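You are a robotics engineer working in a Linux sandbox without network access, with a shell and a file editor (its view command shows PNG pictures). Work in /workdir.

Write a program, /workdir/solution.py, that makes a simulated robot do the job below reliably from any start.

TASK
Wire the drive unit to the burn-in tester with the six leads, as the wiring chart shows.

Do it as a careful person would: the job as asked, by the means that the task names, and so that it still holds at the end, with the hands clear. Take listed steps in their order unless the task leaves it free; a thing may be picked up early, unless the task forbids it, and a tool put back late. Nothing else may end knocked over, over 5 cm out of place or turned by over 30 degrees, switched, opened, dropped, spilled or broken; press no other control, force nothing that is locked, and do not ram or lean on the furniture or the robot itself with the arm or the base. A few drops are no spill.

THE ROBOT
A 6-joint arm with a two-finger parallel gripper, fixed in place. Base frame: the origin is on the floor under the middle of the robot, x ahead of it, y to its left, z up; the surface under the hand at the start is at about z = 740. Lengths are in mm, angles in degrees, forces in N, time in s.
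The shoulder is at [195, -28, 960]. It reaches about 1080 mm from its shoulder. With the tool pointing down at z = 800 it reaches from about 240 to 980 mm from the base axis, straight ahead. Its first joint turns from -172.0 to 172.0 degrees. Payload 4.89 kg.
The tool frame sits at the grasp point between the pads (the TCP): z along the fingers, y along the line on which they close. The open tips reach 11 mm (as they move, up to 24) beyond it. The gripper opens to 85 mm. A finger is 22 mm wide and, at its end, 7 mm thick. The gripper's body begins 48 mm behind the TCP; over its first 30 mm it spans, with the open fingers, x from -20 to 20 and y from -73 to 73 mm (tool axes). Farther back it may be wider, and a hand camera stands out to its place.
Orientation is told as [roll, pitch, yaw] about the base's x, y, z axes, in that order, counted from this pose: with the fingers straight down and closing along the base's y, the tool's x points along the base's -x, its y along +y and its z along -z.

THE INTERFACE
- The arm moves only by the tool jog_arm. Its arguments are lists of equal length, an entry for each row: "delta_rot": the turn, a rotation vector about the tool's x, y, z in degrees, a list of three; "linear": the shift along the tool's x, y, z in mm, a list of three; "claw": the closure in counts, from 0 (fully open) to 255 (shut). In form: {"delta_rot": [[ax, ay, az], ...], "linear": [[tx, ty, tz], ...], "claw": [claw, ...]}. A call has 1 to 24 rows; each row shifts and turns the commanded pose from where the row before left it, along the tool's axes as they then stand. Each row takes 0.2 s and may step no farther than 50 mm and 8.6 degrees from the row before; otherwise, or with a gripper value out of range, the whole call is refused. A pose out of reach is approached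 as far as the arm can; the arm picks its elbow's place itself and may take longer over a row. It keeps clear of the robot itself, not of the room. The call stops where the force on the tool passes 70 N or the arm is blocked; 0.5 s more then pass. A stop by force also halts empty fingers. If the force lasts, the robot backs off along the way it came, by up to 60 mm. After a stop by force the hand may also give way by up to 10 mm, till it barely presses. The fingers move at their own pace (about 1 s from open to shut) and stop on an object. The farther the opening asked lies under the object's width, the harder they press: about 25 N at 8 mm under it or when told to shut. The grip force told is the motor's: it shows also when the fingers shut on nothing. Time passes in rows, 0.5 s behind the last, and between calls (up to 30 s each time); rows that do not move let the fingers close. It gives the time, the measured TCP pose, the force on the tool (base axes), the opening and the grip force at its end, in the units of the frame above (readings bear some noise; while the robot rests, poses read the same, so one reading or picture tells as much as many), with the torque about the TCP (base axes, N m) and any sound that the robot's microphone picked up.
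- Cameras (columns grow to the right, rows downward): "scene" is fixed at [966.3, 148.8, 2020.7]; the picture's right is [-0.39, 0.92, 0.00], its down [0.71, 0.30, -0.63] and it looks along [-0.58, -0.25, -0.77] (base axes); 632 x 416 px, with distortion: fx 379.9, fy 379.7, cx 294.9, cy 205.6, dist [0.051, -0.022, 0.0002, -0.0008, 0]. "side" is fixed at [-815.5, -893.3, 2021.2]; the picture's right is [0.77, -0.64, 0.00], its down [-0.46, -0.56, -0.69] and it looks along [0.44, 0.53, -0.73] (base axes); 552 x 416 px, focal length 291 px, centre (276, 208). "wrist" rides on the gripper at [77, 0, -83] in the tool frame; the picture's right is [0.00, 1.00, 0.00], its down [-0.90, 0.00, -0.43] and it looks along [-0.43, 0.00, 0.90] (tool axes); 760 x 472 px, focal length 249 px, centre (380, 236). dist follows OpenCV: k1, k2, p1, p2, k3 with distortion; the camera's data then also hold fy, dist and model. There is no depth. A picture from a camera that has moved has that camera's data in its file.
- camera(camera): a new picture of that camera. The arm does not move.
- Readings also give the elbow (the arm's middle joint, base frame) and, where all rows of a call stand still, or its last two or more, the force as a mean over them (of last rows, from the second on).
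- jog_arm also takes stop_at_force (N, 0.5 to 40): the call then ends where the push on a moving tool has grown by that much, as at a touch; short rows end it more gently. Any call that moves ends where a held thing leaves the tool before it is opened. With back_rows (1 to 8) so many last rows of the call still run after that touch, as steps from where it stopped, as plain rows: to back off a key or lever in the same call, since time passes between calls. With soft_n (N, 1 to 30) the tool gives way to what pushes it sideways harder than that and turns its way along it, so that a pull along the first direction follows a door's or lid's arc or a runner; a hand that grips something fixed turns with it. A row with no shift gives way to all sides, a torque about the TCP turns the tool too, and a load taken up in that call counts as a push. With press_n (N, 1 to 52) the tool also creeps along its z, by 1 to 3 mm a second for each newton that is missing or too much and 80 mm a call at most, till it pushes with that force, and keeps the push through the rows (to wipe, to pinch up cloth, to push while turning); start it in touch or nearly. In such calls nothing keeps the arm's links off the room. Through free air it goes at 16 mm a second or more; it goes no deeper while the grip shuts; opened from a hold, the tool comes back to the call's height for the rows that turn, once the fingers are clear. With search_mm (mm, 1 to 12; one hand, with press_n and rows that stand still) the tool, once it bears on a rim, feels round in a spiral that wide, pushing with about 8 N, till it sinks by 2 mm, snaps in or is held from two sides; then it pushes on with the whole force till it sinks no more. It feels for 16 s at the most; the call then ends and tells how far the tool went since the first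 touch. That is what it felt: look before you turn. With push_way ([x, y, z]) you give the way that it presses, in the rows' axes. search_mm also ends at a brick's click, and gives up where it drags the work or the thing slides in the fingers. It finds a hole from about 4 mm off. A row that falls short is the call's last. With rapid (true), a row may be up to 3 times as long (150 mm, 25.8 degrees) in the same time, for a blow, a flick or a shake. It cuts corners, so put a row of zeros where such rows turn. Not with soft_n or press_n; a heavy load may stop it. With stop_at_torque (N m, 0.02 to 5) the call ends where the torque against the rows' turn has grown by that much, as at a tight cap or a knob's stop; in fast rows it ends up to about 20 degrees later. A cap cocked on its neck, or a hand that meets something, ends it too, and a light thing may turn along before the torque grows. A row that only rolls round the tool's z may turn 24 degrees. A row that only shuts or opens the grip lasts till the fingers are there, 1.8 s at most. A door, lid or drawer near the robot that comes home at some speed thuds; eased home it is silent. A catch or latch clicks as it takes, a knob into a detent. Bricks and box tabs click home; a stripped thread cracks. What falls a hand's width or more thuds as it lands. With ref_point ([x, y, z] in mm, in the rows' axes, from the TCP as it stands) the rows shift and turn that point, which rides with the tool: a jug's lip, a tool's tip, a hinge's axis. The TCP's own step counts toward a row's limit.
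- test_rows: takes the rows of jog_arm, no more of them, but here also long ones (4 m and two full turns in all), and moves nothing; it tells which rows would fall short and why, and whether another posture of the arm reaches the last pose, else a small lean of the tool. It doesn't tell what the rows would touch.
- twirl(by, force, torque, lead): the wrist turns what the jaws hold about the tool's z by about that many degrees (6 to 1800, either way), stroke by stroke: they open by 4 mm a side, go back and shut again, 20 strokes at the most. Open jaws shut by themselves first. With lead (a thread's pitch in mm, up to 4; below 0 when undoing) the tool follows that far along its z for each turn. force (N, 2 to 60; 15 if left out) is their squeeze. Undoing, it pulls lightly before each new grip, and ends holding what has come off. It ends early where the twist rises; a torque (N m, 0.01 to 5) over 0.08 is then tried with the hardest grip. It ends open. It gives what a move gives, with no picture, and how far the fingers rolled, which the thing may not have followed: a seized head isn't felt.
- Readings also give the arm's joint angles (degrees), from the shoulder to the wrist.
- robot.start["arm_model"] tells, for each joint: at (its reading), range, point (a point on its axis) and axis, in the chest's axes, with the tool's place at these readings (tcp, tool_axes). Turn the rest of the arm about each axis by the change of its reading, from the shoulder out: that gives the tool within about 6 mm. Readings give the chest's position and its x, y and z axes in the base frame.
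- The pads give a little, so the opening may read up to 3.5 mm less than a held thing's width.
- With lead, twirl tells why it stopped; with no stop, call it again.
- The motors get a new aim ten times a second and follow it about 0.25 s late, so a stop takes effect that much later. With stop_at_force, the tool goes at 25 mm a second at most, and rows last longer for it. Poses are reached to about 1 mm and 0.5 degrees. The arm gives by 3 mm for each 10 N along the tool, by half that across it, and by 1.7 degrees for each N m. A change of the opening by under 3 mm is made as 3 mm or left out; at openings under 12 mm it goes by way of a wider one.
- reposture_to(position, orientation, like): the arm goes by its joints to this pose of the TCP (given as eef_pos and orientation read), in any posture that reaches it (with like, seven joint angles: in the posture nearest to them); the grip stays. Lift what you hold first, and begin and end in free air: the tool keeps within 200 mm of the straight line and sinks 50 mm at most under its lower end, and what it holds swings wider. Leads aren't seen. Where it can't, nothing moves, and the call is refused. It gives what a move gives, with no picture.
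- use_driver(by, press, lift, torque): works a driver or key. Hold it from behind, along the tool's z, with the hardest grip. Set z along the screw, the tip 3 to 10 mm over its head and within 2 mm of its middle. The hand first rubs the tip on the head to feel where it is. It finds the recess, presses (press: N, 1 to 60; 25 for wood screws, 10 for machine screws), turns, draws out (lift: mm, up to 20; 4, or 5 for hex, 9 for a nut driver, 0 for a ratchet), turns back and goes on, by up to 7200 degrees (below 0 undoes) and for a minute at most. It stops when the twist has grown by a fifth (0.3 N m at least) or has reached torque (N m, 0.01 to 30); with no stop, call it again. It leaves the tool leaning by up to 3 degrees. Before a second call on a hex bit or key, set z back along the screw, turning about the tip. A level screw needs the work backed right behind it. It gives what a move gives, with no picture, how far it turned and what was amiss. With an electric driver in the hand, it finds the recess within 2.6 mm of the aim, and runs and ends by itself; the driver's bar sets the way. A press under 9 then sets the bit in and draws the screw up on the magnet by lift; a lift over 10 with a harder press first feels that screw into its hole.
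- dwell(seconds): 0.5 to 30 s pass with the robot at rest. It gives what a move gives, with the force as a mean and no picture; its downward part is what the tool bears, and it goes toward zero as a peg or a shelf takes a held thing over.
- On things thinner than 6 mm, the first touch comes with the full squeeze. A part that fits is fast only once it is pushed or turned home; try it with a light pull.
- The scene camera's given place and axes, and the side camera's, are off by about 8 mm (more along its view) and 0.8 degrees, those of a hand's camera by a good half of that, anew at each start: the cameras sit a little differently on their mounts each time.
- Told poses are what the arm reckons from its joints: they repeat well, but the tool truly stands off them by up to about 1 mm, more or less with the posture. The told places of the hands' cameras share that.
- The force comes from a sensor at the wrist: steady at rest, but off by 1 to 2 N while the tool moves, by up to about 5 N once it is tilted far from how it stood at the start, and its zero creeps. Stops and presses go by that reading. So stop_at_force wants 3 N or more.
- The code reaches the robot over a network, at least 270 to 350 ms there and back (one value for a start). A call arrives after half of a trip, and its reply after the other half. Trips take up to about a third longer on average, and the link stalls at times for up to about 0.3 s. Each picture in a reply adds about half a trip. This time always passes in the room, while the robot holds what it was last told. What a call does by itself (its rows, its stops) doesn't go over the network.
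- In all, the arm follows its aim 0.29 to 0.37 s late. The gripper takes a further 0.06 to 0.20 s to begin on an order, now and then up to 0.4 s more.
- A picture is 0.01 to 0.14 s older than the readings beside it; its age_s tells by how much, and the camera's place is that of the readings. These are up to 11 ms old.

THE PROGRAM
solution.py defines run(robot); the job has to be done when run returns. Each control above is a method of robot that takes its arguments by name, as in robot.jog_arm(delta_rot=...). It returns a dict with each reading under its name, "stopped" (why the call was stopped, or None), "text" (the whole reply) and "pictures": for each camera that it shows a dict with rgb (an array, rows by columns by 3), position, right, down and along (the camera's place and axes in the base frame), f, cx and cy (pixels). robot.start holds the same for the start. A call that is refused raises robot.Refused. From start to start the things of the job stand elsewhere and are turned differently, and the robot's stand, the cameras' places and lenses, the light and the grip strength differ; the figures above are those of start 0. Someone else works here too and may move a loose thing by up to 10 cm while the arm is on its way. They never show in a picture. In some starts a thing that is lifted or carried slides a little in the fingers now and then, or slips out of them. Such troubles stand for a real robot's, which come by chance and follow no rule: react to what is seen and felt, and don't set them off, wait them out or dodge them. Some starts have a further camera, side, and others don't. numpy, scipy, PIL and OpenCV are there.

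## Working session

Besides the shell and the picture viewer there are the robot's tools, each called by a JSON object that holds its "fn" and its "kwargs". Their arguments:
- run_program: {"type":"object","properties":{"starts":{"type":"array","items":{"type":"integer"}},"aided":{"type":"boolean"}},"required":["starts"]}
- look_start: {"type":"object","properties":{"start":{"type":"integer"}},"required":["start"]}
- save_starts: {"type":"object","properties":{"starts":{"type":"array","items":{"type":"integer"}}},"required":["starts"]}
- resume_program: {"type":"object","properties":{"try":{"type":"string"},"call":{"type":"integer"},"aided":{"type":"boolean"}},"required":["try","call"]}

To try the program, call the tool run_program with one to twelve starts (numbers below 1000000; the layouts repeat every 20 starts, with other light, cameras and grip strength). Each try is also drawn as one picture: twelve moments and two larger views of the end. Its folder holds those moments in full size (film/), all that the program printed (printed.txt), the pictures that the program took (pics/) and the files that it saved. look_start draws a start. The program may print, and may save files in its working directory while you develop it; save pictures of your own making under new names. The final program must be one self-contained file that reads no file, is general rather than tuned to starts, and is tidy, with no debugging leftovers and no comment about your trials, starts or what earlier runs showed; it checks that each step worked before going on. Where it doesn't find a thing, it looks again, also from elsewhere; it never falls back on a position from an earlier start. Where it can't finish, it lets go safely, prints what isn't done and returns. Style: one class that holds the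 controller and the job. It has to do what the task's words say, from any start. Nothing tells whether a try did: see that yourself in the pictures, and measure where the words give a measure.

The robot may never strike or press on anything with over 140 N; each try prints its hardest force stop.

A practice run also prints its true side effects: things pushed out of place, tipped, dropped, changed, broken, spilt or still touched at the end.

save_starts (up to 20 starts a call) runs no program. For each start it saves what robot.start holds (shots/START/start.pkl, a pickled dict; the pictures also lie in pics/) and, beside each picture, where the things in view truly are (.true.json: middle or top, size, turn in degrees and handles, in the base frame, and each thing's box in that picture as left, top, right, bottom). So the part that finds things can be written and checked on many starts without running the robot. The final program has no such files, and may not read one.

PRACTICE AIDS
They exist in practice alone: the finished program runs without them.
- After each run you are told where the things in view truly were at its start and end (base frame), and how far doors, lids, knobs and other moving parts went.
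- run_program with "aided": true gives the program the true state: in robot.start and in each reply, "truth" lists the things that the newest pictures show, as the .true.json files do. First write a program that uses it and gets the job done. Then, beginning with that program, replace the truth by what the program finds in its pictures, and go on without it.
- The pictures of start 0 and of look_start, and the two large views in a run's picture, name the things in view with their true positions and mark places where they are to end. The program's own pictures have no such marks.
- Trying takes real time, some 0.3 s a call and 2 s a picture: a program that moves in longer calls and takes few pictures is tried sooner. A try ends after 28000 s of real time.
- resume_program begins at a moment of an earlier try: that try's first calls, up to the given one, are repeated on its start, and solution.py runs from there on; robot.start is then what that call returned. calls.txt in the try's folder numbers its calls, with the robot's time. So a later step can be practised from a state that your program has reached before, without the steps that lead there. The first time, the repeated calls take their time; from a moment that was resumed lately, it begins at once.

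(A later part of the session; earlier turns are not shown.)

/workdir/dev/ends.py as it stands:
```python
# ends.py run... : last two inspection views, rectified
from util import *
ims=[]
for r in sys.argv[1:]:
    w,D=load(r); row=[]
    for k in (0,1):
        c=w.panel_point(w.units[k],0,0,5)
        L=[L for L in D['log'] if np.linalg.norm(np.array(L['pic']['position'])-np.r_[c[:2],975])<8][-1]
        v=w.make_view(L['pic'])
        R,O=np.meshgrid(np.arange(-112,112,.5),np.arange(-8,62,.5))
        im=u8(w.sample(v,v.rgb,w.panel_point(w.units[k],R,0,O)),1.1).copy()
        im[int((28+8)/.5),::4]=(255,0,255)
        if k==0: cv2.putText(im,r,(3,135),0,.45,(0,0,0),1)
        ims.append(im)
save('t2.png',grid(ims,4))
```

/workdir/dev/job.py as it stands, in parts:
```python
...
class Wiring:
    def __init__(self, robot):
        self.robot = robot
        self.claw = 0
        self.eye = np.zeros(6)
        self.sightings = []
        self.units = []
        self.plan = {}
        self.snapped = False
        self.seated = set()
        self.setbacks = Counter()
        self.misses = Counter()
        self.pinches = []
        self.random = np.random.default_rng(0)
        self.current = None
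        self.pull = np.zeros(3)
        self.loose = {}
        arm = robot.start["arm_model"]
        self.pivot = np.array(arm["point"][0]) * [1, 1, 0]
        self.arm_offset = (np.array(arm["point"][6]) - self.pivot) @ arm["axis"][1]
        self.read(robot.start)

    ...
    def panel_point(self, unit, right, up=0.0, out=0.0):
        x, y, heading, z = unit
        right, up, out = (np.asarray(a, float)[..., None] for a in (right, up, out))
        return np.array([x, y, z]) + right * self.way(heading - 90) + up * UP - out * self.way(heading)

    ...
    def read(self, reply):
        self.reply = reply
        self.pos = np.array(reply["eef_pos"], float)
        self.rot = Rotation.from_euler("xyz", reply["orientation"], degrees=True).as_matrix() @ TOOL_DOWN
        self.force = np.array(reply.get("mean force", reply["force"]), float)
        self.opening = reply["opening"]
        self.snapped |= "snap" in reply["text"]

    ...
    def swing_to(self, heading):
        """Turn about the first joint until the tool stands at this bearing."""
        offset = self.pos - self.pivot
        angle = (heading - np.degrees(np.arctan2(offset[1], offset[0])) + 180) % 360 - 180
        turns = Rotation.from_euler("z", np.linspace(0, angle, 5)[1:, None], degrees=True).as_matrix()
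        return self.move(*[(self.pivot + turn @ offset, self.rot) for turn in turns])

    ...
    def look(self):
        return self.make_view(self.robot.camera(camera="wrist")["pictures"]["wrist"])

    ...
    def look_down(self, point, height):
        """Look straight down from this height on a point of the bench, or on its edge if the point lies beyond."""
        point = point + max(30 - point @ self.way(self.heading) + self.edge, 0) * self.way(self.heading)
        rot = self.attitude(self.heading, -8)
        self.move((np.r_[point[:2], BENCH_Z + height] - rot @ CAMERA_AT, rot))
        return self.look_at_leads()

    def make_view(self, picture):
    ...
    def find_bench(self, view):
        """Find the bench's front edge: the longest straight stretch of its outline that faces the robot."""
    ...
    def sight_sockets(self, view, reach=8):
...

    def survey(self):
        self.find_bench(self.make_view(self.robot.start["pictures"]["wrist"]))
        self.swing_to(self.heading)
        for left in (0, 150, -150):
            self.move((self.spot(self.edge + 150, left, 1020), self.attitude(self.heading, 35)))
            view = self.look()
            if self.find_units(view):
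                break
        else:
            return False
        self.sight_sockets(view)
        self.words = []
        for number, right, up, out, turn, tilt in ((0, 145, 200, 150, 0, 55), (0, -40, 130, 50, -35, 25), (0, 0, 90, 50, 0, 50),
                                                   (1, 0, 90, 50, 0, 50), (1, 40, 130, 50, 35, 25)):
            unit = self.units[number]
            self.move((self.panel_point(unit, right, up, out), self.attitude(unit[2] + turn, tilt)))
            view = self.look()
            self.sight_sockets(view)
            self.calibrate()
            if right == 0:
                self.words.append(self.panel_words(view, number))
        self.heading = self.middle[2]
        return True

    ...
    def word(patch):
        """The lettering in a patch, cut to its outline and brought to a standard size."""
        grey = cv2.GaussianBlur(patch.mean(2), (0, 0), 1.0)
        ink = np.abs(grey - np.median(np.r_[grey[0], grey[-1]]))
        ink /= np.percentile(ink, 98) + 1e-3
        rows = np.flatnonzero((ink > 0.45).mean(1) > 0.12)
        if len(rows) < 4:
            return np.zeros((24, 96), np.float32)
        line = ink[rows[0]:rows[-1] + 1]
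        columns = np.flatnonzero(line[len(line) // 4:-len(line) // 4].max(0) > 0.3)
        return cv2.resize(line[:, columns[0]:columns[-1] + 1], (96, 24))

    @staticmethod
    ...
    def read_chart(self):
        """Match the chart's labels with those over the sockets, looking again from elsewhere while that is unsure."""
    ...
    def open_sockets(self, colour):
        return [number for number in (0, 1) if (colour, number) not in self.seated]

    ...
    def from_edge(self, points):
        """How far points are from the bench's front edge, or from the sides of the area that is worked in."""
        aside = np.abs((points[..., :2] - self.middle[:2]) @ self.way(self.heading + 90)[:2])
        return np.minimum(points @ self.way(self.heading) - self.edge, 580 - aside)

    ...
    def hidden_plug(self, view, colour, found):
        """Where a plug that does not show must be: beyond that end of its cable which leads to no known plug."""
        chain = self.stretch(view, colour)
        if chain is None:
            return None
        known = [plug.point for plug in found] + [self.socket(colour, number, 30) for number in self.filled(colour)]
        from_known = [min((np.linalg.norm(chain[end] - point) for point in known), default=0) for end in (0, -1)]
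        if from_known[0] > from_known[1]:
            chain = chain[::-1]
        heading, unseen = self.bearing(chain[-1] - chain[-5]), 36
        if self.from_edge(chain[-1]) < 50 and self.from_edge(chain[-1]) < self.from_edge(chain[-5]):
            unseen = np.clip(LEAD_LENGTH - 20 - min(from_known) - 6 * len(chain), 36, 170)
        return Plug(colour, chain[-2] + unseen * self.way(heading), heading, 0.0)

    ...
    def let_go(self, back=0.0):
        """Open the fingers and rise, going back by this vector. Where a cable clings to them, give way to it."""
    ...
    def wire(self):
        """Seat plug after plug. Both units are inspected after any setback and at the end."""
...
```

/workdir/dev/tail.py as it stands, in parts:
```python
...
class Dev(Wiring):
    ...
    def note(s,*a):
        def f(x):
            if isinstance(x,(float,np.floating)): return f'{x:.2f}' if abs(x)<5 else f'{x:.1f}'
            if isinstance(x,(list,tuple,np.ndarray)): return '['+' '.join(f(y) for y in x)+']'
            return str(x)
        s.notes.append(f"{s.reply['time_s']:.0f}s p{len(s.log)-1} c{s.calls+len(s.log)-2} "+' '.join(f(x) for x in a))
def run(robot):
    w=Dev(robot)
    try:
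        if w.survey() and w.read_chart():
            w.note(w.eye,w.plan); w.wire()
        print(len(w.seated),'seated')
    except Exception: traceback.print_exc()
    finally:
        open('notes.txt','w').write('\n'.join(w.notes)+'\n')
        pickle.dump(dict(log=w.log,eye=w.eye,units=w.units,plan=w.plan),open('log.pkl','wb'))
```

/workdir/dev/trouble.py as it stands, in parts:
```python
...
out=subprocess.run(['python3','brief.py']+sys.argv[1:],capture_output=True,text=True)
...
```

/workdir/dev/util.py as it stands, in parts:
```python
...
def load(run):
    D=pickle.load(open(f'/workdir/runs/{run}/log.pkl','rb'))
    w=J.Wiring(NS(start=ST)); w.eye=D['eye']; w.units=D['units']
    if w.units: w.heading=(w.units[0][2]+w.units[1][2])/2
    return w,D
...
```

```bash
cd /workdir/dev && python3 - <<'EOF'
s=open('job.py').read()
def rep(a,b):
    global s
    assert s.count(a)==1,(s.count(a),a)
    s=s.replace(a,b)

rep('''        from_known = [min((np.linalg.norm(chain[end] - point) for point in known), default=0) for end in (0, -1)]
        if from_known[0] > from_known[1]:
''','''        from_known = [min((np.linalg.norm(chain[end] - point) for point in known), default=0) for end in (0, -1)]
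        if (from_known[0], self.from_edge(chain[-1])) > (from_known[1], self.from_edge(chain[0])):
''')

rep('''    def survey(self):
        self.find_bench(self.make_view(self.robot.start["pictures"]["wrist"]))
        self.swing_to(self.heading)
        for left in (0, 150, -150):
''','''    def face_bench(self):
        """Swing the hand round to the bench, looking in other directions while that does not show."""
        found = self.find_bench(self.make_view(self.robot.start["pictures"]["wrist"]))
        for heading in (-90, -45, 0, 45, 90):
            if not found:
                self.swing_to(heading)
                found = self.find_bench(self.look())
        return found and self.swing_to(self.heading)

    def survey(self):
        """Find the two units, measure them and the camera's mount from several sides, and read their sockets' labels."""
        for left in (0, 150, -150):
''')
rep('''        self.sight_sockets(view)
        self.words = []
''','''        self.sight_sockets(view)
''')
rep('''        self.claw = 0
        self.eye''','''        self.claw = 0
        self.heading = self.edge = 0.0
        self.eye''')
rep('''        self.units = []
        self.plan = {}
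''','''        self.units = []
        self.words = []
        self.plan = {}
        self.overview = None
''')
rep('''        columns = np.flatnonzero(line[len(line) // 4:-len(line) // 4].max(0) > 0.3)
        return cv2.resize(line[:, columns[0]:columns[-1] + 1], (96, 24))
''','''        inked = line[len(line) // 4:-len(line) // 4].max(0) > 0.3
        return cv2.resize(line[:, inked.argmax():len(inked) - inked[::-1].argmax()], (96, 24))
''')
s+='''
    def finish(self):
        """Let go of whatever is held, take the hand clear and tell what is left undone."""
        if self.plan:
            if self.claw == 255:
                self.let_go()
            self.look_down(self.panel_point(self.middle, 0, 0, 200), 400)
        if not self.plan:
            print("Nothing is wired: the units or the wiring chart could not be made out.")
        for colour in self.plan:
            for number in self.open_sockets(colour):
                print(f"Not done: the {colour} lead is not home in the {('left', 'right')[number]} unit.")
        if len(self.seated) == 12:
            print("All six leads are wired as the chart shows.")

    def do_job(self):
        try:
            if self.face_bench() and self.survey() and self.read_chart():
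                self.wire()
        except Exception as error:
            print(f"The job was broken off: {error!r}")
        self.finish()
'''
open('job.py','w').write(s)
t=open('tail.py').read()
t=t.replace('''        if w.survey() and w.read_chart():
            w.note(w.eye,w.plan); w.wire()
''','''        if w.face_bench() and w.survey() and w.read_chart():
            w.note(w.eye,w.plan); w.wire()
        w.finish()
''')
open('tail.py','w').write(t)
EOF
cat util.py; cat t7.py; cat trouble.py
```

```text
import sys,pickle,glob,json,importlib.util,numpy as np,cv2,time
from types import SimpleNamespace as NS
np.set_printoptions(precision=2,suppress=True,linewidth=200)
spec=importlib.util.spec_from_file_location('job','/workdir/dev/job.py');J=importlib.util.module_from_spec(spec);spec.loader.exec_module(J)
ST=pickle.load(open('/workdir/shots/0/start.pkl','rb'))
def load(run):
    D=pickle.load(open(f'/workdir/runs/{run}/log.pkl','rb'))
    w=J.Wiring(NS(start=ST)); w.eye=D['eye']; w.units=D['units']
    if w.units: w.heading=(w.units[0][2]+w.units[1][2])/2
    return w,D
def truth(s):
    T={}
    for f in glob.glob(f'/workdir/shots/{s%20}/pics/*.true.json'):
        for t in json.load(open(f))['things']: T[(t['name'],tuple(t['centre']))]=t
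    return [(k[0].split()[0],np.array(t['centre']),t['yaw']+90) for k,t in T.items() if 'plug' in k[0]]
def u8(x,g=1): return np.clip(x*255*g,0,255).astype('u1')
def save(fn,im): cv2.imwrite('/workdir/pics/'+fn,(u8(im) if im.dtype!=np.uint8 else im)[...,::-1] if im.ndim==3 else u8(im))
def grid(ims,cols):
    ims=list(ims)
    while len(ims)%cols: ims.append(np.zeros_like(ims[0]))
    return np.vstack([np.hstack(ims[i:i+cols]) for i in range(0,len(ims),cols)])
RUNS=[f'007_start{s}' for s in (0,1,2,4,6,7,8,10,11,15,17)]
from util import *
J.Wiring.note=lambda s,*a: None
ims=[]
def px(w,v,P): return np.round((np.array([610-1,290-1])-w.project(v,P))*1.0*8).astype(np.int32)
cases=[('015_start117',88,'red'),('015_start117',102,'red'),('015_start117',194,'white'),('015_start115',52,'yellow'),('015_start115',153,'yellow'),('015_start111',72,'blue'),('015_start111',86,'blue'),('015_start102',101,'yellow')]
if len(sys.argv)>1: cases=[(a.split(':')[0],int(a.split(':')[1]),a.split(':')[2]) for a in sys.argv[1:]]
for r,i,c in cases:
    w,D=load(r); w.plan=D['plan']; w.edge=w.middle[:2]@w.way(w.heading)[:2]-350; w.seated=set(D['log'][i]['seated'])
    v=w.make_view(D['log'][i]['pic']); v.masks=w.lead_masks(v)
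    t=time.time()
    P=w.find_plugs(v,c)
    h=w.hidden_plug(v,c,P) if len(P)<len(w.open_sockets(c)) else None
    p=h or max(P,key=lambda p:w.crowding(v,p,w.obstacles(v,p,w.trace(v,p,11))))
    im=cv2.resize(u8(v.rgb[0:290,150:610])[::-1,::-1],None,fx=1.0,fy=1.0)
    res=[]
    for ch,col in ((w.bridge(v,p),(0,255,255)),(w.trace(v,p,52),(255,0,255))):
        pl=min(w.draws(v,p,ch),key=lambda o:o.cost,default=None); res.append((len(ch),pl and round(pl.cost,1)))
        if len(ch):
            for q in px(w,v,ch): cv2.circle(im,tuple(q),6,col,-1,shift=3)
        if pl:
            a,b=px(w,v,np.array([pl.pinch,pl.end])); cv2.arrowedLine(im,tuple(a),tuple(b),col,2,shift=3)
    print(r,i,c,[round(q.score,2) for q in P],h is not None,res,round(time.time()-t,1))
    ims.append(im)
save('t1.png',grid(ims,4))
# trouble.py run...: only the steps that were not smooth
import sys,subprocess,re
out=subprocess.run(['python3','brief.py']+sys.argv[1:],capture_output=True,text=True)
smooth=[]
for l in out.stdout.split('\n'):
    if re.search(r'g[\d.]+H?( N)?( U)? st[\d.]+N? push[\d.]+\+$',l): smooth.append(l.split()[3]); continue
    if not l: continue
    if smooth: print('   ok:',' '.join(smooth)); smooth=[]
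    print(re.sub(r'STOP stopped in row \d+: ','STOP ',l)[:190])
if smooth: print('   ok:',' '.join(smooth))
print(out.stderr[-500:])
```

```bash
cd /workdir; ls shots | tr '\n' ' '; ls runs | tr '\n' ' '; df -h . | tail -1; nproc
```

```text
0 1 10 11 12 13 14 15 16 17 18 19 2 3 4 5 6 7 8 9 002_start3 003_start3 004_start3 005_start3 006_start3 007_start0 007_start1 007_start10 007_start11 007_start12 007_start15 007_start17 007_start2 007_start4 007_start6 007_start7 007_start8 008_start12 009_start1 009_start12 009_start2 009_start7 010_start0 010_start1 010_start12 010_start8 011_start4 012_start105 012_start109 012_start113 012_start114 013_start4 014_start116 014_start118 015_start102 015_start111 015_start112 015_start115 015_start117 015_start119 015_start136 015_start138 016_start202 016_start205 016_start209 016_start211 016_start213 016_start214 016_start215 016_start217 /dev/vda        252G  8.5G   73G  11% /
2
```

```bash
cd /workdir/dev && python3 t7.py 016_start202:257:yellow 016_start202:258:yellow && python3 - <<'EOF'
from util import *
for s in range(20):
    st=pickle.load(open(f'/workdir/shots/{s}/start.pkl','rb'))
    w=J.Wiring(NS(start=st))
    ok=w.find_bench(w.make_view(st['pictures']['wrist']))
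    print(s,ok,w.heading,round(w.edge),w.pos,list(st['pictures']))
EOF
```

```text
016_start202 257 yellow [] True [(59, np.float64(16.4)), (52, np.float64(16.4))] 3.5
016_start202 258 yellow [0.74, 0.49] False [(42, np.float64(8.1)), (43, np.float64(1.7))] 2.4
0 True -45.0 474 [  73.8 -602.8 1072.1] ['scene', 'wrist', 'side']
1 True -45.0 481 [ 491.2 -270.4 1051.5] ['scene', 'wrist', 'side']
2 True -45.0 382 [ 488.7 -340.2 1062.4] ['scene', 'wrist', 'side']
3 True -45.0 431 [ 495.4 -402.7 1036.2] ['scene', 'wrist', 'side']
4 True -45.0 477 [ 556.2 -171.3 1131.7] ['scene', 'wrist', 'side']
5 True -45.0 364 [ 530.9 -138.7 1125. ] ['scene', 'wrist', 'side']
6 True -45.0 523 [ 353.4 -287.4 1036.2] ['scene', 'wrist', 'side']
7 True -45.0 382 [ 251.8 -372.8 1061.9] ['scene', 'wrist', 'side']
8 True -45.0 470 [ 598.5  -64.1 1055.5] ['scene', 'wrist', 'side']
9 True -45.0 424 [ 512.3 -157.1 1099.7] ['scene', 'wrist', 'side']
10 True -45.0 325 [ 555.4  -77.3 1115.5] ['scene', 'wrist', 'side']
11 True -45.0 329 [ 559.4  -38.  1060.9] ['scene', 'wrist', 'side']
12 True -45.0 332 [-124.8 -765.7 1026.6] ['scene', 'wrist', 'side']
13 True -46.0 375 [ 468.1  -82.7 1038.2] ['scene', 'wrist', 'side']
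14 True -45.0 371 [  74.2 -437.  1083.1] ['scene', 'wrist', 'side']
15 True -45.0 325 [ 558.3  -46.6 1052.9] ['scene', 'wrist', 'side']
16 True -45.0 375 [ -16.  -513.  1064.3] ['scene', 'wrist', 'side']
17 True -44.0 466 [ 222.5 -589.8 1095.3] ['scene', 'wrist', 'side']
18 True -46.0 432 [ 368.9 -357.9 1131.4] ['scene', 'wrist', 'side']
19 True -45.0 371 [  51.4 -558.1 1109.4] ['scene', 'wrist', 'side']
```

View /workdir/pics/t1.png

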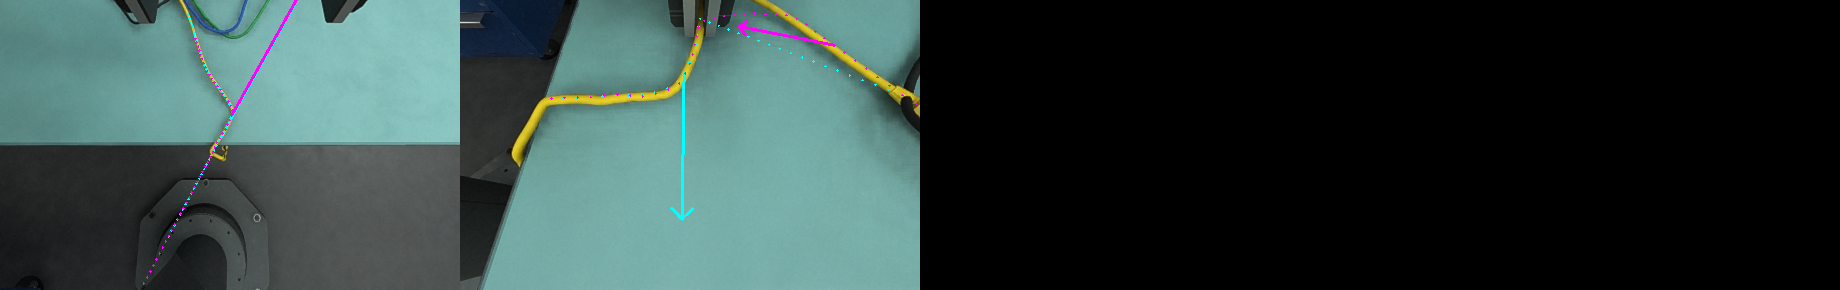

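```bash
cd /workdir/dev && cp job.py job_017.py && cat job.py tail.py > ../solution.py
```

```text
(no output)
```

{"fn": "run_program", "kwargs": {"starts": [300,301,303,304,306,307,308,310]}}

```text
start 300: the program ran to its end; ended at 1028 s after 485 calls; force stops 0; side effects: none; picture: runs/017_start300/film.png
truly, at the start (base frame, mm): red test lead middle [350.0, -459.0, 742.0]; red test plug middle [469.0, -533.0, 746.0], turned -131.0 degrees; red test plug middle [440.0, -566.0, 746.0], turned -131.0 degrees; black test lead middle [634.0, -235.0, 742.0]; black test plug middle [691.0, -362.0, 746.0], turned -165.0 degrees; black test plug middle [648.0, -373.0, 746.0], turned -165.0 degrees; white test lead middle [165.0, -614.0, 742.0]; white test plug middle [293.0, -667.0, 745.0], turned -121.0 degrees; white test plug middle [270.0, -705.0, 745.0], turned -121.0 degrees; yellow test lead middle [522.0, -341.0, 742.0]; yellow test plug middle [614.0, -446.0, 746.0], turned -148.0 degrees; yellow test plug middle [576.0, -470.0, 746.0], turned -148.0 degrees; blue test lead middle [273.0, -618.0, 742.0]; blue test plug middle [390.0, -697.0, 746.0], turned -110.0 degrees; green test lead middle [427.0, -460.0, 742.0]; green test plug middle [542.0, -522.0, 745.0], turned -113.0 degrees
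truly, at the end (base frame, mm): red test lead middle [521.0, -502.0, 760.0]; red test plug middle [713.0, -452.0, 780.0], turned -135.0 degrees; red test plug middle [483.0, -682.0, 780.0], turned -135.0 degrees; black test lead middle [513.0, -483.0, 760.0]; black test plug middle [688.0, -477.0, 780.0], turned -135.0 degrees; black test plug middle [508.0, -657.0, 780.0], turned -135.0 degrees; white test lead middle [471.0, -567.0, 770.0]; white test plug middle [662.0, -502.0, 780.0], turned -134.0 degrees; white test plug middle [406.0, -758.0, 780.0], turned -135.0 degrees; yellow test lead middle [442.0, -592.0, 769.0]; yellow test plug middle [637.0, -528.0, 780.0], turned -135.0 degrees; yellow test plug middle [381.0, -784.0, 780.0], turned -135.0 degrees; blue test lead middle [449.0, -539.0, 760.0]; blue test plug middle [611.0, -554.0, 780.0], turned -134.0 degrees; blue test plug middle [457.0, -708.0, 780.0], turned -135.0 degrees; green test lead middle [444.0, -566.0, 758.0]
All six leads are wired as the chart shows.
12 seated

start 301: the program ran to its end; ended at 827 s after 394 calls; force stops 0; side effects: none; picture: runs/017_start301/film.png
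truly, at the start (base frame, mm): red test lead middle [432.0, -470.0, 742.0]; red test plug middle [559.0, -529.0, 746.0], turned -124.0 degrees; red test plug middle [534.0, -565.0, 746.0], turned -124.0 degrees; black test lead middle [714.0, -221.0, 742.0]; black test plug middle [763.0, -351.0, 746.0], turned -169.0 degrees; black test plug middle [719.0, -360.0, 746.0], turned -169.0 degrees; white test lead middle [225.0, -753.0, 742.0]; white test plug middle [363.0, -752.0, 745.0], turned -99.0 degrees; white test plug middle [356.0, -795.0, 745.0], turned -99.0 degrees; yellow test lead middle [550.0, -333.0, 742.0]; yellow test plug middle [678.0, -388.0, 746.0], turned -122.0 degrees; yellow test plug middle [655.0, -425.0, 746.0], turned -122.0 degrees; blue test lead middle [326.0, -556.0, 742.0]; blue test plug middle [453.0, -614.0, 746.0], turned -124.0 degrees; blue test plug middle [428.0, -651.0, 746.0], turned -124.0 degrees; green test lead middle [489.0, -400.0, 742.0]
truly, at the end (base frame, mm): red test lead middle [557.0, -464.0, 761.0]; red test plug middle [749.0, -417.0, 780.0], turned -134.0 degrees; red test plug middle [518.0, -647.0, 780.0], turned -135.0 degrees; black test lead middle [548.0, -448.0, 761.0]; black test plug middle [723.0, -442.0, 780.0], turned -135.0 degrees; black test plug middle [544.0, -621.0, 780.0], turned -135.0 degrees; white test lead middle [506.0, -541.0, 772.0]; white test plug middle [697.0, -467.0, 780.0], turned -135.0 degrees; white test plug middle [441.0, -723.0, 780.0], turned -135.0 degrees; yellow test lead middle [482.0, -559.0, 765.0]; yellow test plug middle [672.0, -493.0, 780.0], turned -135.0 degrees; yellow test plug middle [417.0, -749.0, 780.0], turned -135.0 degrees; blue test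 lead middle [485.0, -505.0, 759.0]; blue test plug middle [647.0, -518.0, 780.0], turned -135.0 degrees; blue test plug middle [493.0, -672.0, 780.0], turned -135.0 degrees; green test lead middle [480.0, -537.0, 758.0]
All six leads are wired as the chart shows.
12 seated

start 303: the program ran to its end; ended at 1382 s after 651 calls; force stops 0; side effects: none; picture: runs/017_start303/film.png
truly, at the start (base frame, mm): red test lead middle [323.0, -399.0, 743.0]; red test plug middle [463.0, -439.0, 746.0], turned -111.0 degrees; red test plug middle [434.0, -468.0, 746.0], turned -113.0 degrees; black test lead middle [699.0, -236.0, 742.0]; black test plug middle [836.0, -264.0, 746.0], turned -111.0 degrees; black test plug middle [820.0, -305.0, 746.0], turned -111.0 degrees; white test lead middle [231.0, -522.0, 742.0]; white test plug middle [313.0, -634.0, 745.0], turned -153.0 degrees; white test plug middle [274.0, -654.0, 745.0], turned -153.0 degrees; yellow test lead middle [564.0, -250.0, 742.0]; yellow test plug middle [689.0, -311.0, 746.0], turned -125.0 degrees; yellow test plug middle [664.0, -347.0, 746.0], turned -125.0 degrees; blue test lead middle [265.0, -427.0, 743.0]; blue test plug middle [382.0, -503.0, 746.0], turned -130.0 degrees; blue test plug middle [353.0, -537.0, 746.0], turned -131.0 degrees; green test lead middle [434.0, -367.0, 742.0]
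truly, at the end (base frame, mm): red test lead middle [555.0, -399.0, 757.0]; red test plug middle [748.0, -346.0, 780.0], turned -134.0 degrees; red test plug middle [518.0, -576.0, 780.0], turned -135.0 degrees; black test lead middle [548.0, -378.0, 761.0]; black test plug middle [723.0, -371.0, 780.0], turned -135.0 degrees; black test plug middle [544.0, -551.0, 780.0], turned -135.0 degrees; white test lead middle [508.0, -461.0, 770.0]; white test plug middle [697.0, -396.0, 780.0], turned -135.0 degrees; white test plug middle [441.0, -652.0, 780.0], turned -135.0 degrees; yellow test lead middle [478.0, -493.0, 767.0]; yellow test plug middle [672.0, -422.0, 780.0], turned -134.0 degrees; yellow test plug middle [416.0, -678.0, 780.0], turned -135.0 degrees; blue test lead middle [470.0, -451.0, 758.0]; blue test plug middle [647.0, -448.0, 780.0], turned -135.0 degrees; blue test plug middle [493.0, -602.0, 780.0], turned -135.0 degrees; green test lead middle [476.0, -464.0, 757.0]
All six leads are wired as the chart shows.
12 seated

start 304: the program ran to its end; ended at 705 s after 334 calls; force stops 0; side effects: none; picture: runs/017_start304/film.png
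truly, at the start (base frame, mm): red test lead middle [343.0, -400.0, 742.0]; red test plug middle [441.0, -499.0, 746.0], turned -144.0 degrees; red test plug middle [405.0, -525.0, 746.0], turned -144.0 degrees; black test lead middle [610.0, -240.0, 742.0]; black test plug middle [669.0, -366.0, 746.0], turned -164.0 degrees; black test plug middle [627.0, -378.0, 746.0], turned -164.0 degrees; white test lead middle [169.0, -704.0, 742.0]; white test plug middle [295.0, -762.0, 745.0], turned -124.0 degrees; white test plug middle [270.0, -799.0, 745.0], turned -124.0 degrees; yellow test lead middle [528.0, -324.0, 742.0]; yellow test plug middle [604.0, -442.0, 746.0], turned -156.0 degrees; yellow test plug middle [563.0, -459.0, 746.0], turned -156.0 degrees; blue test lead middle [249.0, -584.0, 742.0]; blue test plug middle [371.0, -652.0, 746.0], turned -128.0 degrees; blue test plug middle [344.0, -687.0, 746.0], turned -128.0 degrees; green test lead middle [447.0, -426.0, 742.0]
truly, at the end (base frame, mm): red test lead middle [525.0, -495.0, 762.0]; red test plug middle [713.0, -452.0, 780.0], turned -135.0 degrees; red test plug middle [483.0, -682.0, 780.0], turned -135.0 degrees; black test lead middle [514.0, -483.0, 760.0]; black test plug middle [688.0, -477.0, 780.0], turned -135.0 degrees; black test plug middle [508.0, -657.0, 780.0], turned -135.0 degrees; white test lead middle [472.0, -567.0, 771.0]; white test plug middle [662.0, -502.0, 780.0], turned -135.0 degrees; white test plug middle [406.0, -758.0, 780.0], turned -135.0 degrees; yellow test lead middle [445.0, -593.0, 764.0]; yellow test plug middle [637.0, -528.0, 780.0], turned -135.0 degrees; yellow test plug middle [381.0, -784.0, 780.0], turned -135.0 degrees; blue test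 lead middle [448.0, -540.0, 761.0]; blue test plug middle [611.0, -554.0, 780.0], turned -135.0 degrees; blue test plug middle [457.0, -708.0, 780.0], turned -135.0 degrees; green test lead middle [423.0, -568.0, 756.0]
All six leads are wired as the chart shows.
12 seated

start 306: the program ran to its end; ended at 1398 s after 657 calls; force stops 0; side effects: none; picture: runs/017_start306/film.png
truly, at the start (base frame, mm): red test lead middle [474.0, -384.0, 742.0]; red test plug middle [546.0, -500.0, 746.0], turned -152.0 degrees; red test plug middle [506.0, -523.0, 746.0], turned -160.0 degrees; black test lead middle [678.0, -194.0, 742.0]; black test plug middle [759.0, -307.0, 746.0], turned -154.0 degrees; black test plug middle [719.0, -327.0, 746.0], turned -154.0 degrees; white test lead middle [256.0, -544.0, 742.0]; white test plug middle [372.0, -621.0, 745.0], turned -133.0 degrees; white test plug middle [341.0, -653.0, 745.0], turned -133.0 degrees; yellow test lead middle [638.0, -300.0, 742.0]; yellow test plug middle [750.0, -384.0, 746.0], turned -136.0 degrees; yellow test plug middle [719.0, -414.0, 746.0], turned -136.0 degrees; blue test lead middle [361.0, -499.0, 742.0]; blue test plug middle [462.0, -595.0, 746.0], turned -142.0 degrees; blue test plug middle [427.0, -622.0, 746.0], turned -143.0 degrees; green test lead middle [564.0, -361.0, 742.0]
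truly, at the end (base frame, mm): red test lead middle [629.0, -464.0, 759.0]; red test plug middle [819.0, -417.0, 780.0], turned -135.0 degrees; red test plug middle [589.0, -647.0, 780.0], turned -135.0 degrees; black test lead middle [619.0, -448.0, 759.0]; black test plug middle [794.0, -442.0, 780.0], turned -135.0 degrees; black test plug middle [614.0, -622.0, 780.0], turned -135.0 degrees; white test lead middle [577.0, -534.0, 768.0]; white test plug middle [768.0, -467.0, 780.0], turned -135.0 degrees; white test plug middle [512.0, -723.0, 780.0], turned -135.0 degrees; yellow test lead middle [560.0, -568.0, 768.0]; yellow test plug middle [743.0, -493.0, 780.0], turned -135.0 degrees; yellow test plug middle [487.0, -748.0, 780.0], turned -136.0 degrees; blue test lead middle [550.0, -508.0, 762.0]; blue test plug middle [718.0, -518.0, 780.0], turned -135.0 degrees; blue test plug middle [564.0, -672.0, 780.0], turned -135.0 degrees; green test lead middle [548.0, -540.0, 758.0]
All six leads are wired as the chart shows.
12 seated

start 307: the program ran to its end; ended at 967 s after 446 calls; force stops 0; side effects: none; picture: runs/017_start307/film.png
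truly, at the start (base frame, mm): red test lead middle [327.0, -387.0, 745.0]; red test plug middle [463.0, -415.0, 746.0], turned -112.0 degrees; red test plug middle [448.0, -458.0, 746.0], turned -114.0 degrees; black test lead middle [604.0, -131.0, 742.0]; black test plug middle [706.0, -226.0, 746.0], turned -142.0 degrees; black test plug middle [671.0, -253.0, 746.0], turned -142.0 degrees; white test lead middle [143.0, -550.0, 742.0]; white test plug middle [280.0, -574.0, 745.0], turned -109.0 degrees; white test plug middle [265.0, -615.0, 745.0], turned -109.0 degrees; yellow test lead middle [477.0, -228.0, 742.0]; yellow test plug middle [606.0, -283.0, 746.0], turned -122.0 degrees; yellow test plug middle [582.0, -320.0, 746.0], turned -122.0 degrees; blue test lead middle [289.0, -427.0, 742.0]; blue test plug middle [375.0, -548.0, 746.0], turned -153.0 degrees; blue test plug middle [328.0, -552.0, 746.0], turned -149.0 degrees; green test lead middle [443.0, -344.0, 742.0]
truly, at the end (base frame, mm): red test lead middle [526.0, -354.0, 758.0]; red test plug middle [713.0, -310.0, 780.0], turned -135.0 degrees; red test plug middle [483.0, -541.0, 780.0], turned -135.0 degrees; black test lead middle [515.0, -343.0, 761.0]; black test plug middle [688.0, -336.0, 780.0], turned -135.0 degrees; black test plug middle [508.0, -515.0, 780.0], turned -135.0 degrees; white test lead middle [470.0, -424.0, 768.0]; white test plug middle [662.0, -361.0, 780.0], turned -135.0 degrees; white test plug middle [406.0, -616.0, 780.0], turned -135.0 degrees; yellow test lead middle [451.0, -452.0, 770.0]; yellow test plug middle [637.0, -387.0, 780.0], turned -135.0 degrees; yellow test plug middle [381.0, -643.0, 780.0], turned -135.0 degrees; blue test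 lead middle [442.0, -414.0, 762.0]; blue test plug middle [612.0, -412.0, 780.0], turned -135.0 degrees; blue test plug middle [458.0, -566.0, 780.0], turned -135.0 degrees; green test lead middle [419.0, -431.0, 755.0]
All six leads are wired as the chart shows.
12 seated

start 308: the program ran to its end; ended at 872 s after 397 calls; force stops 0; side effects: none; picture: runs/017_start308/film.png
truly, at the start (base frame, mm): red test lead middle [442.0, -392.0, 743.0]; red test plug middle [523.0, -501.0, 746.0], turned -148.0 degrees; red test plug middle [491.0, -525.0, 746.0], turned -152.0 degrees; black test lead middle [775.0, -247.0, 742.0]; black test plug middle [904.0, -299.0, 746.0], turned -121.0 degrees; white test lead middle [286.0, -558.0, 742.0]; white test plug middle [401.0, -635.0, 745.0], turned -133.0 degrees; white test plug middle [371.0, -667.0, 745.0], turned -133.0 degrees; yellow test lead middle [535.0, -344.0, 743.0]; yellow test plug middle [671.0, -388.0, 746.0], turned -115.0 degrees; yellow test plug middle [645.0, -424.0, 746.0], turned -118.0 degrees; blue test lead middle [350.0, -378.0, 742.0]; blue test plug middle [416.0, -501.0, 746.0], turned -160.0 degrees; blue test plug middle [375.0, -516.0, 746.0], turned -160.0 degrees; green test lead middle [490.0, -374.0, 743.0]; green test plug middle [606.0, -449.0, 745.0], turned -129.0 degrees
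truly, at the end (base frame, mm): red test lead middle [598.0, -424.0, 758.0]; red test plug middle [784.0, -381.0, 780.0], turned -135.0 degrees; red test plug middle [554.0, -611.0, 780.0], turned -136.0 degrees; black test lead middle [607.0, -436.0, 762.0]; black test plug middle [759.0, -407.0, 780.0], turned -135.0 degrees; black test plug middle [579.0, -586.0, 780.0], turned -135.0 degrees; white test lead middle [541.0, -497.0, 772.0]; white test plug middle [733.0, -431.0, 780.0], turned -135.0 degrees; white test plug middle [477.0, -687.0, 780.0], turned -135.0 degrees; yellow test lead middle [515.0, -523.0, 762.0]; yellow test plug middle [708.0, -458.0, 780.0], turned -135.0 degrees; yellow test plug middle [452.0, -713.0, 780.0], turned -135.0 degrees; blue test lead middle [515.0, -473.0, 761.0]; blue test plug middle [682.0, -483.0, 780.0], turned -135.0 degrees; blue test plug middle [528.0, -637.0, 780.0], turned -135.0 degrees; green test lead middle [496.0, -502.0, 765.0]
All six leads are wired as the chart shows.
12 seated

start 310: the program ran to its end; ended at 713 s after 330 calls; force stops 0; side effects: none; picture: runs/017_start310/film.png
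truly, at the start (base frame, mm): red test lead middle [276.0, -302.0, 743.0]; red test plug middle [384.0, -390.0, 746.0], turned -138.0 degrees; red test plug middle [353.0, -418.0, 746.0], turned -137.0 degrees; black test lead middle [595.0, -154.0, 742.0]; black test plug middle [666.0, -274.0, 746.0], turned -158.0 degrees; black test plug middle [625.0, -290.0, 746.0], turned -158.0 degrees; white test lead middle [70.0, -554.0, 744.0]; white test plug middle [182.0, -641.0, 745.0], turned -132.0 degrees; white test plug middle [150.0, -662.0, 745.0], turned -135.0 degrees; yellow test lead middle [483.0, -224.0, 742.0]; yellow test plug middle [534.0, -354.0, 746.0], turned -168.0 degrees; yellow test plug middle [491.0, -363.0, 746.0], turned -168.0 degrees; blue test lead middle [133.0, -549.0, 742.0]; blue test plug middle [270.0, -563.0, 746.0], turned -109.0 degrees; blue test plug middle [262.0, -604.0, 746.0], turned -108.0 degrees; green test lead middle [310.0, -408.0, 742.0]
truly, at the end (base frame, mm): red test lead middle [419.0, -389.0, 760.0]; red test plug middle [607.0, -346.0, 780.0], turned -135.0 degrees; red test plug middle [377.0, -576.0, 780.0], turned -135.0 degrees; black test lead middle [406.0, -378.0, 762.0]; black test plug middle [582.0, -371.0, 780.0], turned -135.0 degrees; black test plug middle [402.0, -551.0, 780.0], turned -135.0 degrees; white test lead middle [366.0, -461.0, 771.0]; white test plug middle [556.0, -396.0, 780.0], turned -135.0 degrees; white test plug middle [300.0, -652.0, 780.0], turned -135.0 degrees; yellow test lead middle [339.0, -486.0, 767.0]; yellow test plug middle [531.0, -422.0, 780.0], turned -135.0 degrees; yellow test plug middle [275.0, -678.0, 780.0], turned -135.0 degrees; blue test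 lead middle [345.0, -432.0, 758.0]; blue test plug middle [506.0, -448.0, 780.0], turned -135.0 degrees; blue test plug middle [351.0, -602.0, 780.0], turned -135.0 degrees; green test lead middle [317.0, -462.0, 756.0]
All six leads are wired as the chart shows.
12 seated
```

```bash
cd /workdir/dev && python3 trouble.py 017_start300 017_start301 017_start303 017_start304 017_start306 017_start307 017_start308 017_start310; python3 ends.py 017_start300 017_start301 017_start303 017_start304 017_start306 017_start307 017_start308 017_start310
```

```text
== 017_start300
   ok: red1
76s p15 c43 red0 h4 s0.86/0.91 bl112/112 DRAW 2.78 PINCH 2.90 drawn 2.90
   ok: red0 green1
235s p33 c112 green0 h49 s0.78/0.89 NOFIT DRAW 3.65 PINCH 3.20 drawn 3.20
282s p39 c134 green0 h51 s0.80/0.90 NOFIT DRAW 1.57 PINCH 3.20 drawn 3.20
   ok: green0 black1 black0 blue0 blue1
580s p75 c275 yellow1 h-12 s0.78/0.85 bl60/60 DRAW 2.87 PINCH 3.20 drawn 3.20 STOP None [14.2 13.4 -1.19] [0.50 -0.60 -0.20]
   ok: yellow1
685s p87 c321 yellow0 h77 s0.79/0.87 bl62/62 DRAW 13.4 PINCH 3.20 drawn 3.20
731s p93 c342 yellow0 h89 s0.81/0.87 bl48/48 DRAW 12.6 PINCH 3.20 drawn 3.20
773s p99 c363 yellow0 h93 s0.81/0.86 bl9/9 g11.2 U st11.5 push9.1- rock9.4- rock9.4- rock9.8- rock9.8- WIGGLE [True True] -0.07 [yellow0 gap 8.8] HOMEyellow0:8.5 SNAG[3 -2 -27 -1 1 -1]
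870s p108 c411 white0 h5 s0.86/0.90/0.90 bl196/196 DRAW 2.24 PINCH 3.20 drawn 3.20
913s p114 c432 white0 h-54 s0.76/0.80 g14.1 N st14.1 push6.5- rock7.4- rock7.5- rock11.6+
   ok: white1
== 017_start301
   ok: red1 red0 green1
183s p27 c91 green0 h41 s0.80/0.89 NOFIT DRAW 1.83 PINCH 3.10 drawn 3.10
   ok: green0 black1 black0
378s p51 c184 blue0 h10 s0.77/0.73 bl57/26 DRAW 1.12 PINCH 3.10 drawn 3.10
   ok: blue0
470s p63 c229 blue1 h-36 s0.82/0.89 bl32/32 DRAW 1.12 PINCH 3.10 drawn 3.10
   ok: blue1 yellow1 yellow0 white0
731s p93 c346 white1 h-64 s0.58/0.61 bl137/116 DRAW 33.1 dn3.7 PINCH 2.90 drawn 2.90
   ok: white1
== 017_start303
   ok: red1
77s p15 c43 red0 h20 s0.84/0.91 bl107/107 DRAW 6.9 PINCH 3.10 drawn 3.10
   ok: red0
184s p27 c89 green1 h19 s0.82/0.89 bl3/3 g14.1 U st14.1 push-0.6- SEARCH11.2+
   ok: green0 blue1
337s p45 c162 blue0 h22 s0.71/0.80 bl158/157 DRAW 4.29 PINCH 3.10 drawn 3.10
387s p51 c184 blue0 h67 s0.80/0.84 bl192/192 DRAW 1.43 dn0.9 PINCH 3.10 drawn 3.10
   ok: blue0
485s p63 c229 yellow1 h11 s0.77/0.86 bl14/14 dn4.5 g11.5 LAY SNAG[12 -8 -2 4 -1 2]
520s p69 c249 yellow1 h10 s0.78/0.87 bl22/22 dn4.4 g11.5 LAY SNAG[10 -8 -2 -0 0 0]
554s p75 c269 yellow1 h9 s0.77/0.86 DRAW 1.90 dn1.0 PINCH 3.10 drawn 3.10
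   ok: yellow1
659s p87 c314 yellow0 h68 s0.82/0.89 bl114/114 DRAW 13.6 dn4.4 PINCH 0.00
696s p93 c332 yellow0 h66 s0.83/0.90 bl97/97 DRAW 15.4 dn1.0 PINCH 2.70 drawn 2.70 [yellow1 gap 2.25]
750s p99 c355 yellow0 h102 s0.80/0.85 bl75/75 DRAW 7.1 PINCH 2.70 drawn 2.70 [yellow1 gap 2.50] HOMEyellow1:1.25 SNAG[2 -2 -28 -0 0 1]
832s p106 c390 yellow0 h137 s0.86/0.91 bl87/87 DRAW 4.20 dn1.0 PINCH 3.10 drawn 3.10
   ok: yellow0
937s p118 c436 black1 h-156 s0.63/ STOP None [-16.5 -2.69 -39.3] [0.50 -0.10 -0.80] DRAW 13.5 dn1.2 PINCH 2.70 drawn 2.70 [red0 gap 2.50] HOMEred0:1.50 SNAG[3 -3 -24 -0 -0 -0] SNAG[7 7 0 2 2
1012s p125 c472 black1 h34 s0.00/0.84 bl41/41 NOFIT DRAW 2.85 dn0.9 PINCH 2.70 drawn 2.70
   ok: black1 black0 white1
1203s p149 c566 white0 h12 s0.73/0.75 bl40/0 DRAW 2.53 PINCH 2.70 drawn 2.70
1248s p155 c587 white0 h18 s0.87/0.91 g14.1 st14.1 push10.9+ HOMEyellow1:1.25 SNAG[2 -2 -28 0 -0 1] SNAG[-5 24 0 -3 -0 0] SNAG[2 -3 -29 -2 -0 2] SNAG[12 5 -2 2 1 0] HOMEgreen1:1.25 HOMEwhite
== 017_start304
   ok: green1 green0 yellow1 yellow0 black1 black0
337s p45 c163 red1 h-9 s0.74/0.84 bl88/88 DRAW 2.14 PINCH 3.10 drawn 3.10
   ok: red1 red0 blue0 blue1 white0 white1
== 017_start306
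   ok: red1 red0
133s p21 c67 green1 h1 s0.82/0.89 g14.1 U st14.1 push11.5+ STOP None [-33.3 4.07 19.7] [0.50 -0.80 0.70]
187s p27 c91 green0 h25 s0.79/0.88 NOFIT DRAW 1.87 PINCH 3.20 drawn 3.20 STOP None [-23.9 9.3 -0.19] [0.40 -0.40 0.10] STOP None [107.5 131.4 -0.79] [0.70 -0.30 -0.10]
232s p33 c112 green0 h38 s0.82/0.90 g14.1 U st14.1 push1.0- SEARCH12.6+
283s p39 c137 yellow1 h0 s0.74/0.84 bl100/100 DRAW 1.58 PINCH 3.20 drawn 3.20 STOP None [-17.7 20.9 0.41] [0.50 -0.50 1.30] STOP None [98.9 123.5 -0.09] [0.60 -0.10 0.40]
   ok: yellow1
386s p51 c182 yellow0 h74 s0.52/0.65 bl173/118 DRAW 16.6 PINCH 2.90 drawn 2.90 STOP None [-40.5 0.33 -1.29] [0.30 -0.70 0.50] STOP None [101.3 129.8 -1.09] [0.40 0.00 0.70]
432s p57 c203 yellow0 h71 s0.64/0.67 bl152/114 DRAW 14.6 PINCH 3.20 drawn 3.20 STOP None [-33.3 2.63 0.41] [0.20 -0.20 0.90] STOP None [105.2 130.9 -0.59] [1.10 -0.10 0.80]
474s p63 c224 yellow0 h78 s0.84/0.90 bl102/102 DRAW 11.8 PINCH 2.90 drawn 2.90 STOP None [-49.0 -14.0 1.01] [0.10 -0.30 0.50] STOP None [102.7 129.7 1.21] [-0.10 0.00 1.00] STOP None [22.7 1
526s p69 c246 yellow1 h0 s0.00/0.77 bl6/6 NOFIT DRAW 2.20 PINCH 3.20 SNAG[56 -55 -2 3 -2 -3] drawn SHORT 3.20 STOP None [-51.0 -24.4 -0.19] [0.00 0.10 0.80] STOP None [107.2 129.2 -0.59] [0.
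565s p75 c267 yellow0 h107 s0.84/0.88 bl176/176 DRAW 4.47 PINCH 2.60 drawn 2.60 STOP None [-44.3 -10.9 -0.79] [0.20 0.10 0.30] STOP None [105.2 130.2 -0.89] [0.80 -0.10 0.40]
612s p81 c289 yellow0 h114 s0.86/0.90 bl115/115 DRAW 3.56 PINCH 2.90 drawn 2.90 STOP None [-45.1 -12.3 -0.99] [1.00 -0.50 0.90] STOP None [105.5 129.9 -0.29] [0.70 0.20 0.60]
   ok: yellow0 black1 black0
816s p105 c383 white0 h12 s0.71/0.79/0.76 bl475/475 DRAW 5.3 PINCH 3.20 drawn 3.20 STOP None [-45.7 -11.8 -0.29] [0.40 0.30 0.90] STOP None [105.4 132.2 -0.89] [0.90 0.10 1.00]
865s p111 c405 white0 h89 s0.86/0.91 dn2.7 g14.1 LAY STOP None [-39.9 -3.47 -0.29] [0.80 -0.40 1.00] STOP None [102.4 129.0 -0.59] [0.40 0.40 1.20]
913s p117 c427 white0 h9 s0.85/0.91 g14.1 st14.1 push7.7- rock8.3- rock8.6- rock9.0- rock9.2- WIGGLE [True True] -0.14 STOP None [-13.3 17.7 0.61] [0.90 0.20 1.80] [white0 gap 4.50] HOMEwhit
1013s p126 c471 white1 h-87 s0.85/0.90 DRAW 4.75 PINCH 2.60 drawn 2.60 STOP None [-30.3 8.2 0.51] [0.80 0.40 1.30] STOP None [104.9 131.0 -0.39] [1.00 0.20 1.10]
1060s p132 c493 white1 h-74 s0.87/0.91 bl138/138 DRAW 2.30 PINCH 2.90 drawn 2.90 STOP None [-27.6 13.4 -0.89] [0.90 0.00 1.10] STOP None [98.8 126.4 -0.89] [1.10 0.10 1.30]
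   ok: white1
1158s p144 c538 blue0 h-11 s0.69/0.73/0.65 bl337/337 DRAW 3.12 PINCH 2.90 drawn 2.90 STOP None [-28.5 12.3 -0.39] [0.40 0.10 1.50] STOP None [106.0 134.1 -0.89] [0.70 0.70 1.20] [white1 gap 
   ok: blue1
1266s p157 c592 blue0 h67 s0.84/0.90 bl21/21 DRAW 1.12 PINCH 3.20 drawn 3.20 STOP None [-32.2 5.1 -0.29] [0.40 0.30 1.40] STOP None [109.6 136.5 -0.49] [1.00 0.00 1.60] [white1 gap 6.8] HOME
1326s p164 c622 blue0 h76 s0.85/0.90 g12.2 st11.5 push16.2+ STOP None [-21.6 7.1 0.81] [0.70 0.60 1.00] STOP None [102.3 122.5 -0.09] [0.50 0.50 1.70] [white1 gap 7.0] HOMEwhite1:6.8 STOP No
== 017_start307
   ok: red1
79s p15 c43 red0 h27 s0.83/0.91 bl105/105 DRAW 1.67 PINCH 3.20 drawn 3.20
   ok: red0
182s p27 c88 blue0 h-47 s0.83/0.88 bl33/33 DRAW 1.95 PINCH 3.20 drawn 3.20
   ok: blue0 blue1
331s p45 c157 green1 h-22 s0.77/0.87 bl1/1 NOFIT DRAW 8.7 PINCH 2.90 drawn 2.90 [green0 gap 11.2] HOMEgreen0:11.0 [green0 gap 11.5]
399s p52 c187 green1 h63 s0.75/0.89/0.88 bl82/82 NOFIT DRAW 12.6 PINCH 2.90 drawn 2.90
   ok: green1 green0
554s p70 c257 yellow1 h14 s0.82/0.87 bl30/30 DRAW 2.85 PINCH 2.90 drawn 2.90
   ok: yellow1
658s p82 c303 yellow0 h78 s0.86/0.91 bl78/78 DRAW 7.8 PINCH 3.20 drawn 3.20
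   ok: yellow0 black1 black0 white0 white1
== 017_start308
 STOP None [-138.7 -45.6 40.4] [-0.40 -0.70 0.20]
   ok: black0 black1 red0 red1
249s p33 c115 green1 h3 s0.74/0.79 bl39/30 DRAW 2.54 PINCH 2.90 drawn 2.90
   ok: green1
348s p45 c160 green0 h5 s0.74/0.81 bl66/62 DRAW 8.8 PINCH 2.90 drawn 2.90
   ok: green0
454s p57 c207 yellow1 h28 s0.81/0.90 bl37/37 DRAW 5.3 PINCH 3.20 drawn 3.20
   ok: yellow1
560s p69 c253 yellow0 h60 s0.80/0.86 bl123/123 DRAW 3.24 PINCH 3.20 drawn 3.20
   ok: yellow0 blue0 blue1 white0 white1
== 017_start310
   ok: green1 green0 red0 red1 blue0 blue1 yellow1 yellow0 black1
507s p63 c235 black0 h63 s0.73/0.79 NOFIT DRAW 5.6 PINCH 3.10 drawn 3.10
   ok: black0 white0 white1
Traceback (most recent call last):
  File "/workdir/dev/ends.py", line 8, in <module>
    L=[L for L in D['log'] if np.linalg.norm(np.array(L['pic']['position'])-np.r_[c[:2],975])<8][-1]
      ~~~~~~~~~~~~~~~~~~~~~~~~~~~~~~~~~~~~~~~~~~~~~~~~~~~~~~~~~~~~~~~~~~~~~~~~~~~~~~~~~~~~~~~~~~^^^^
IndexError: list index out of range
```

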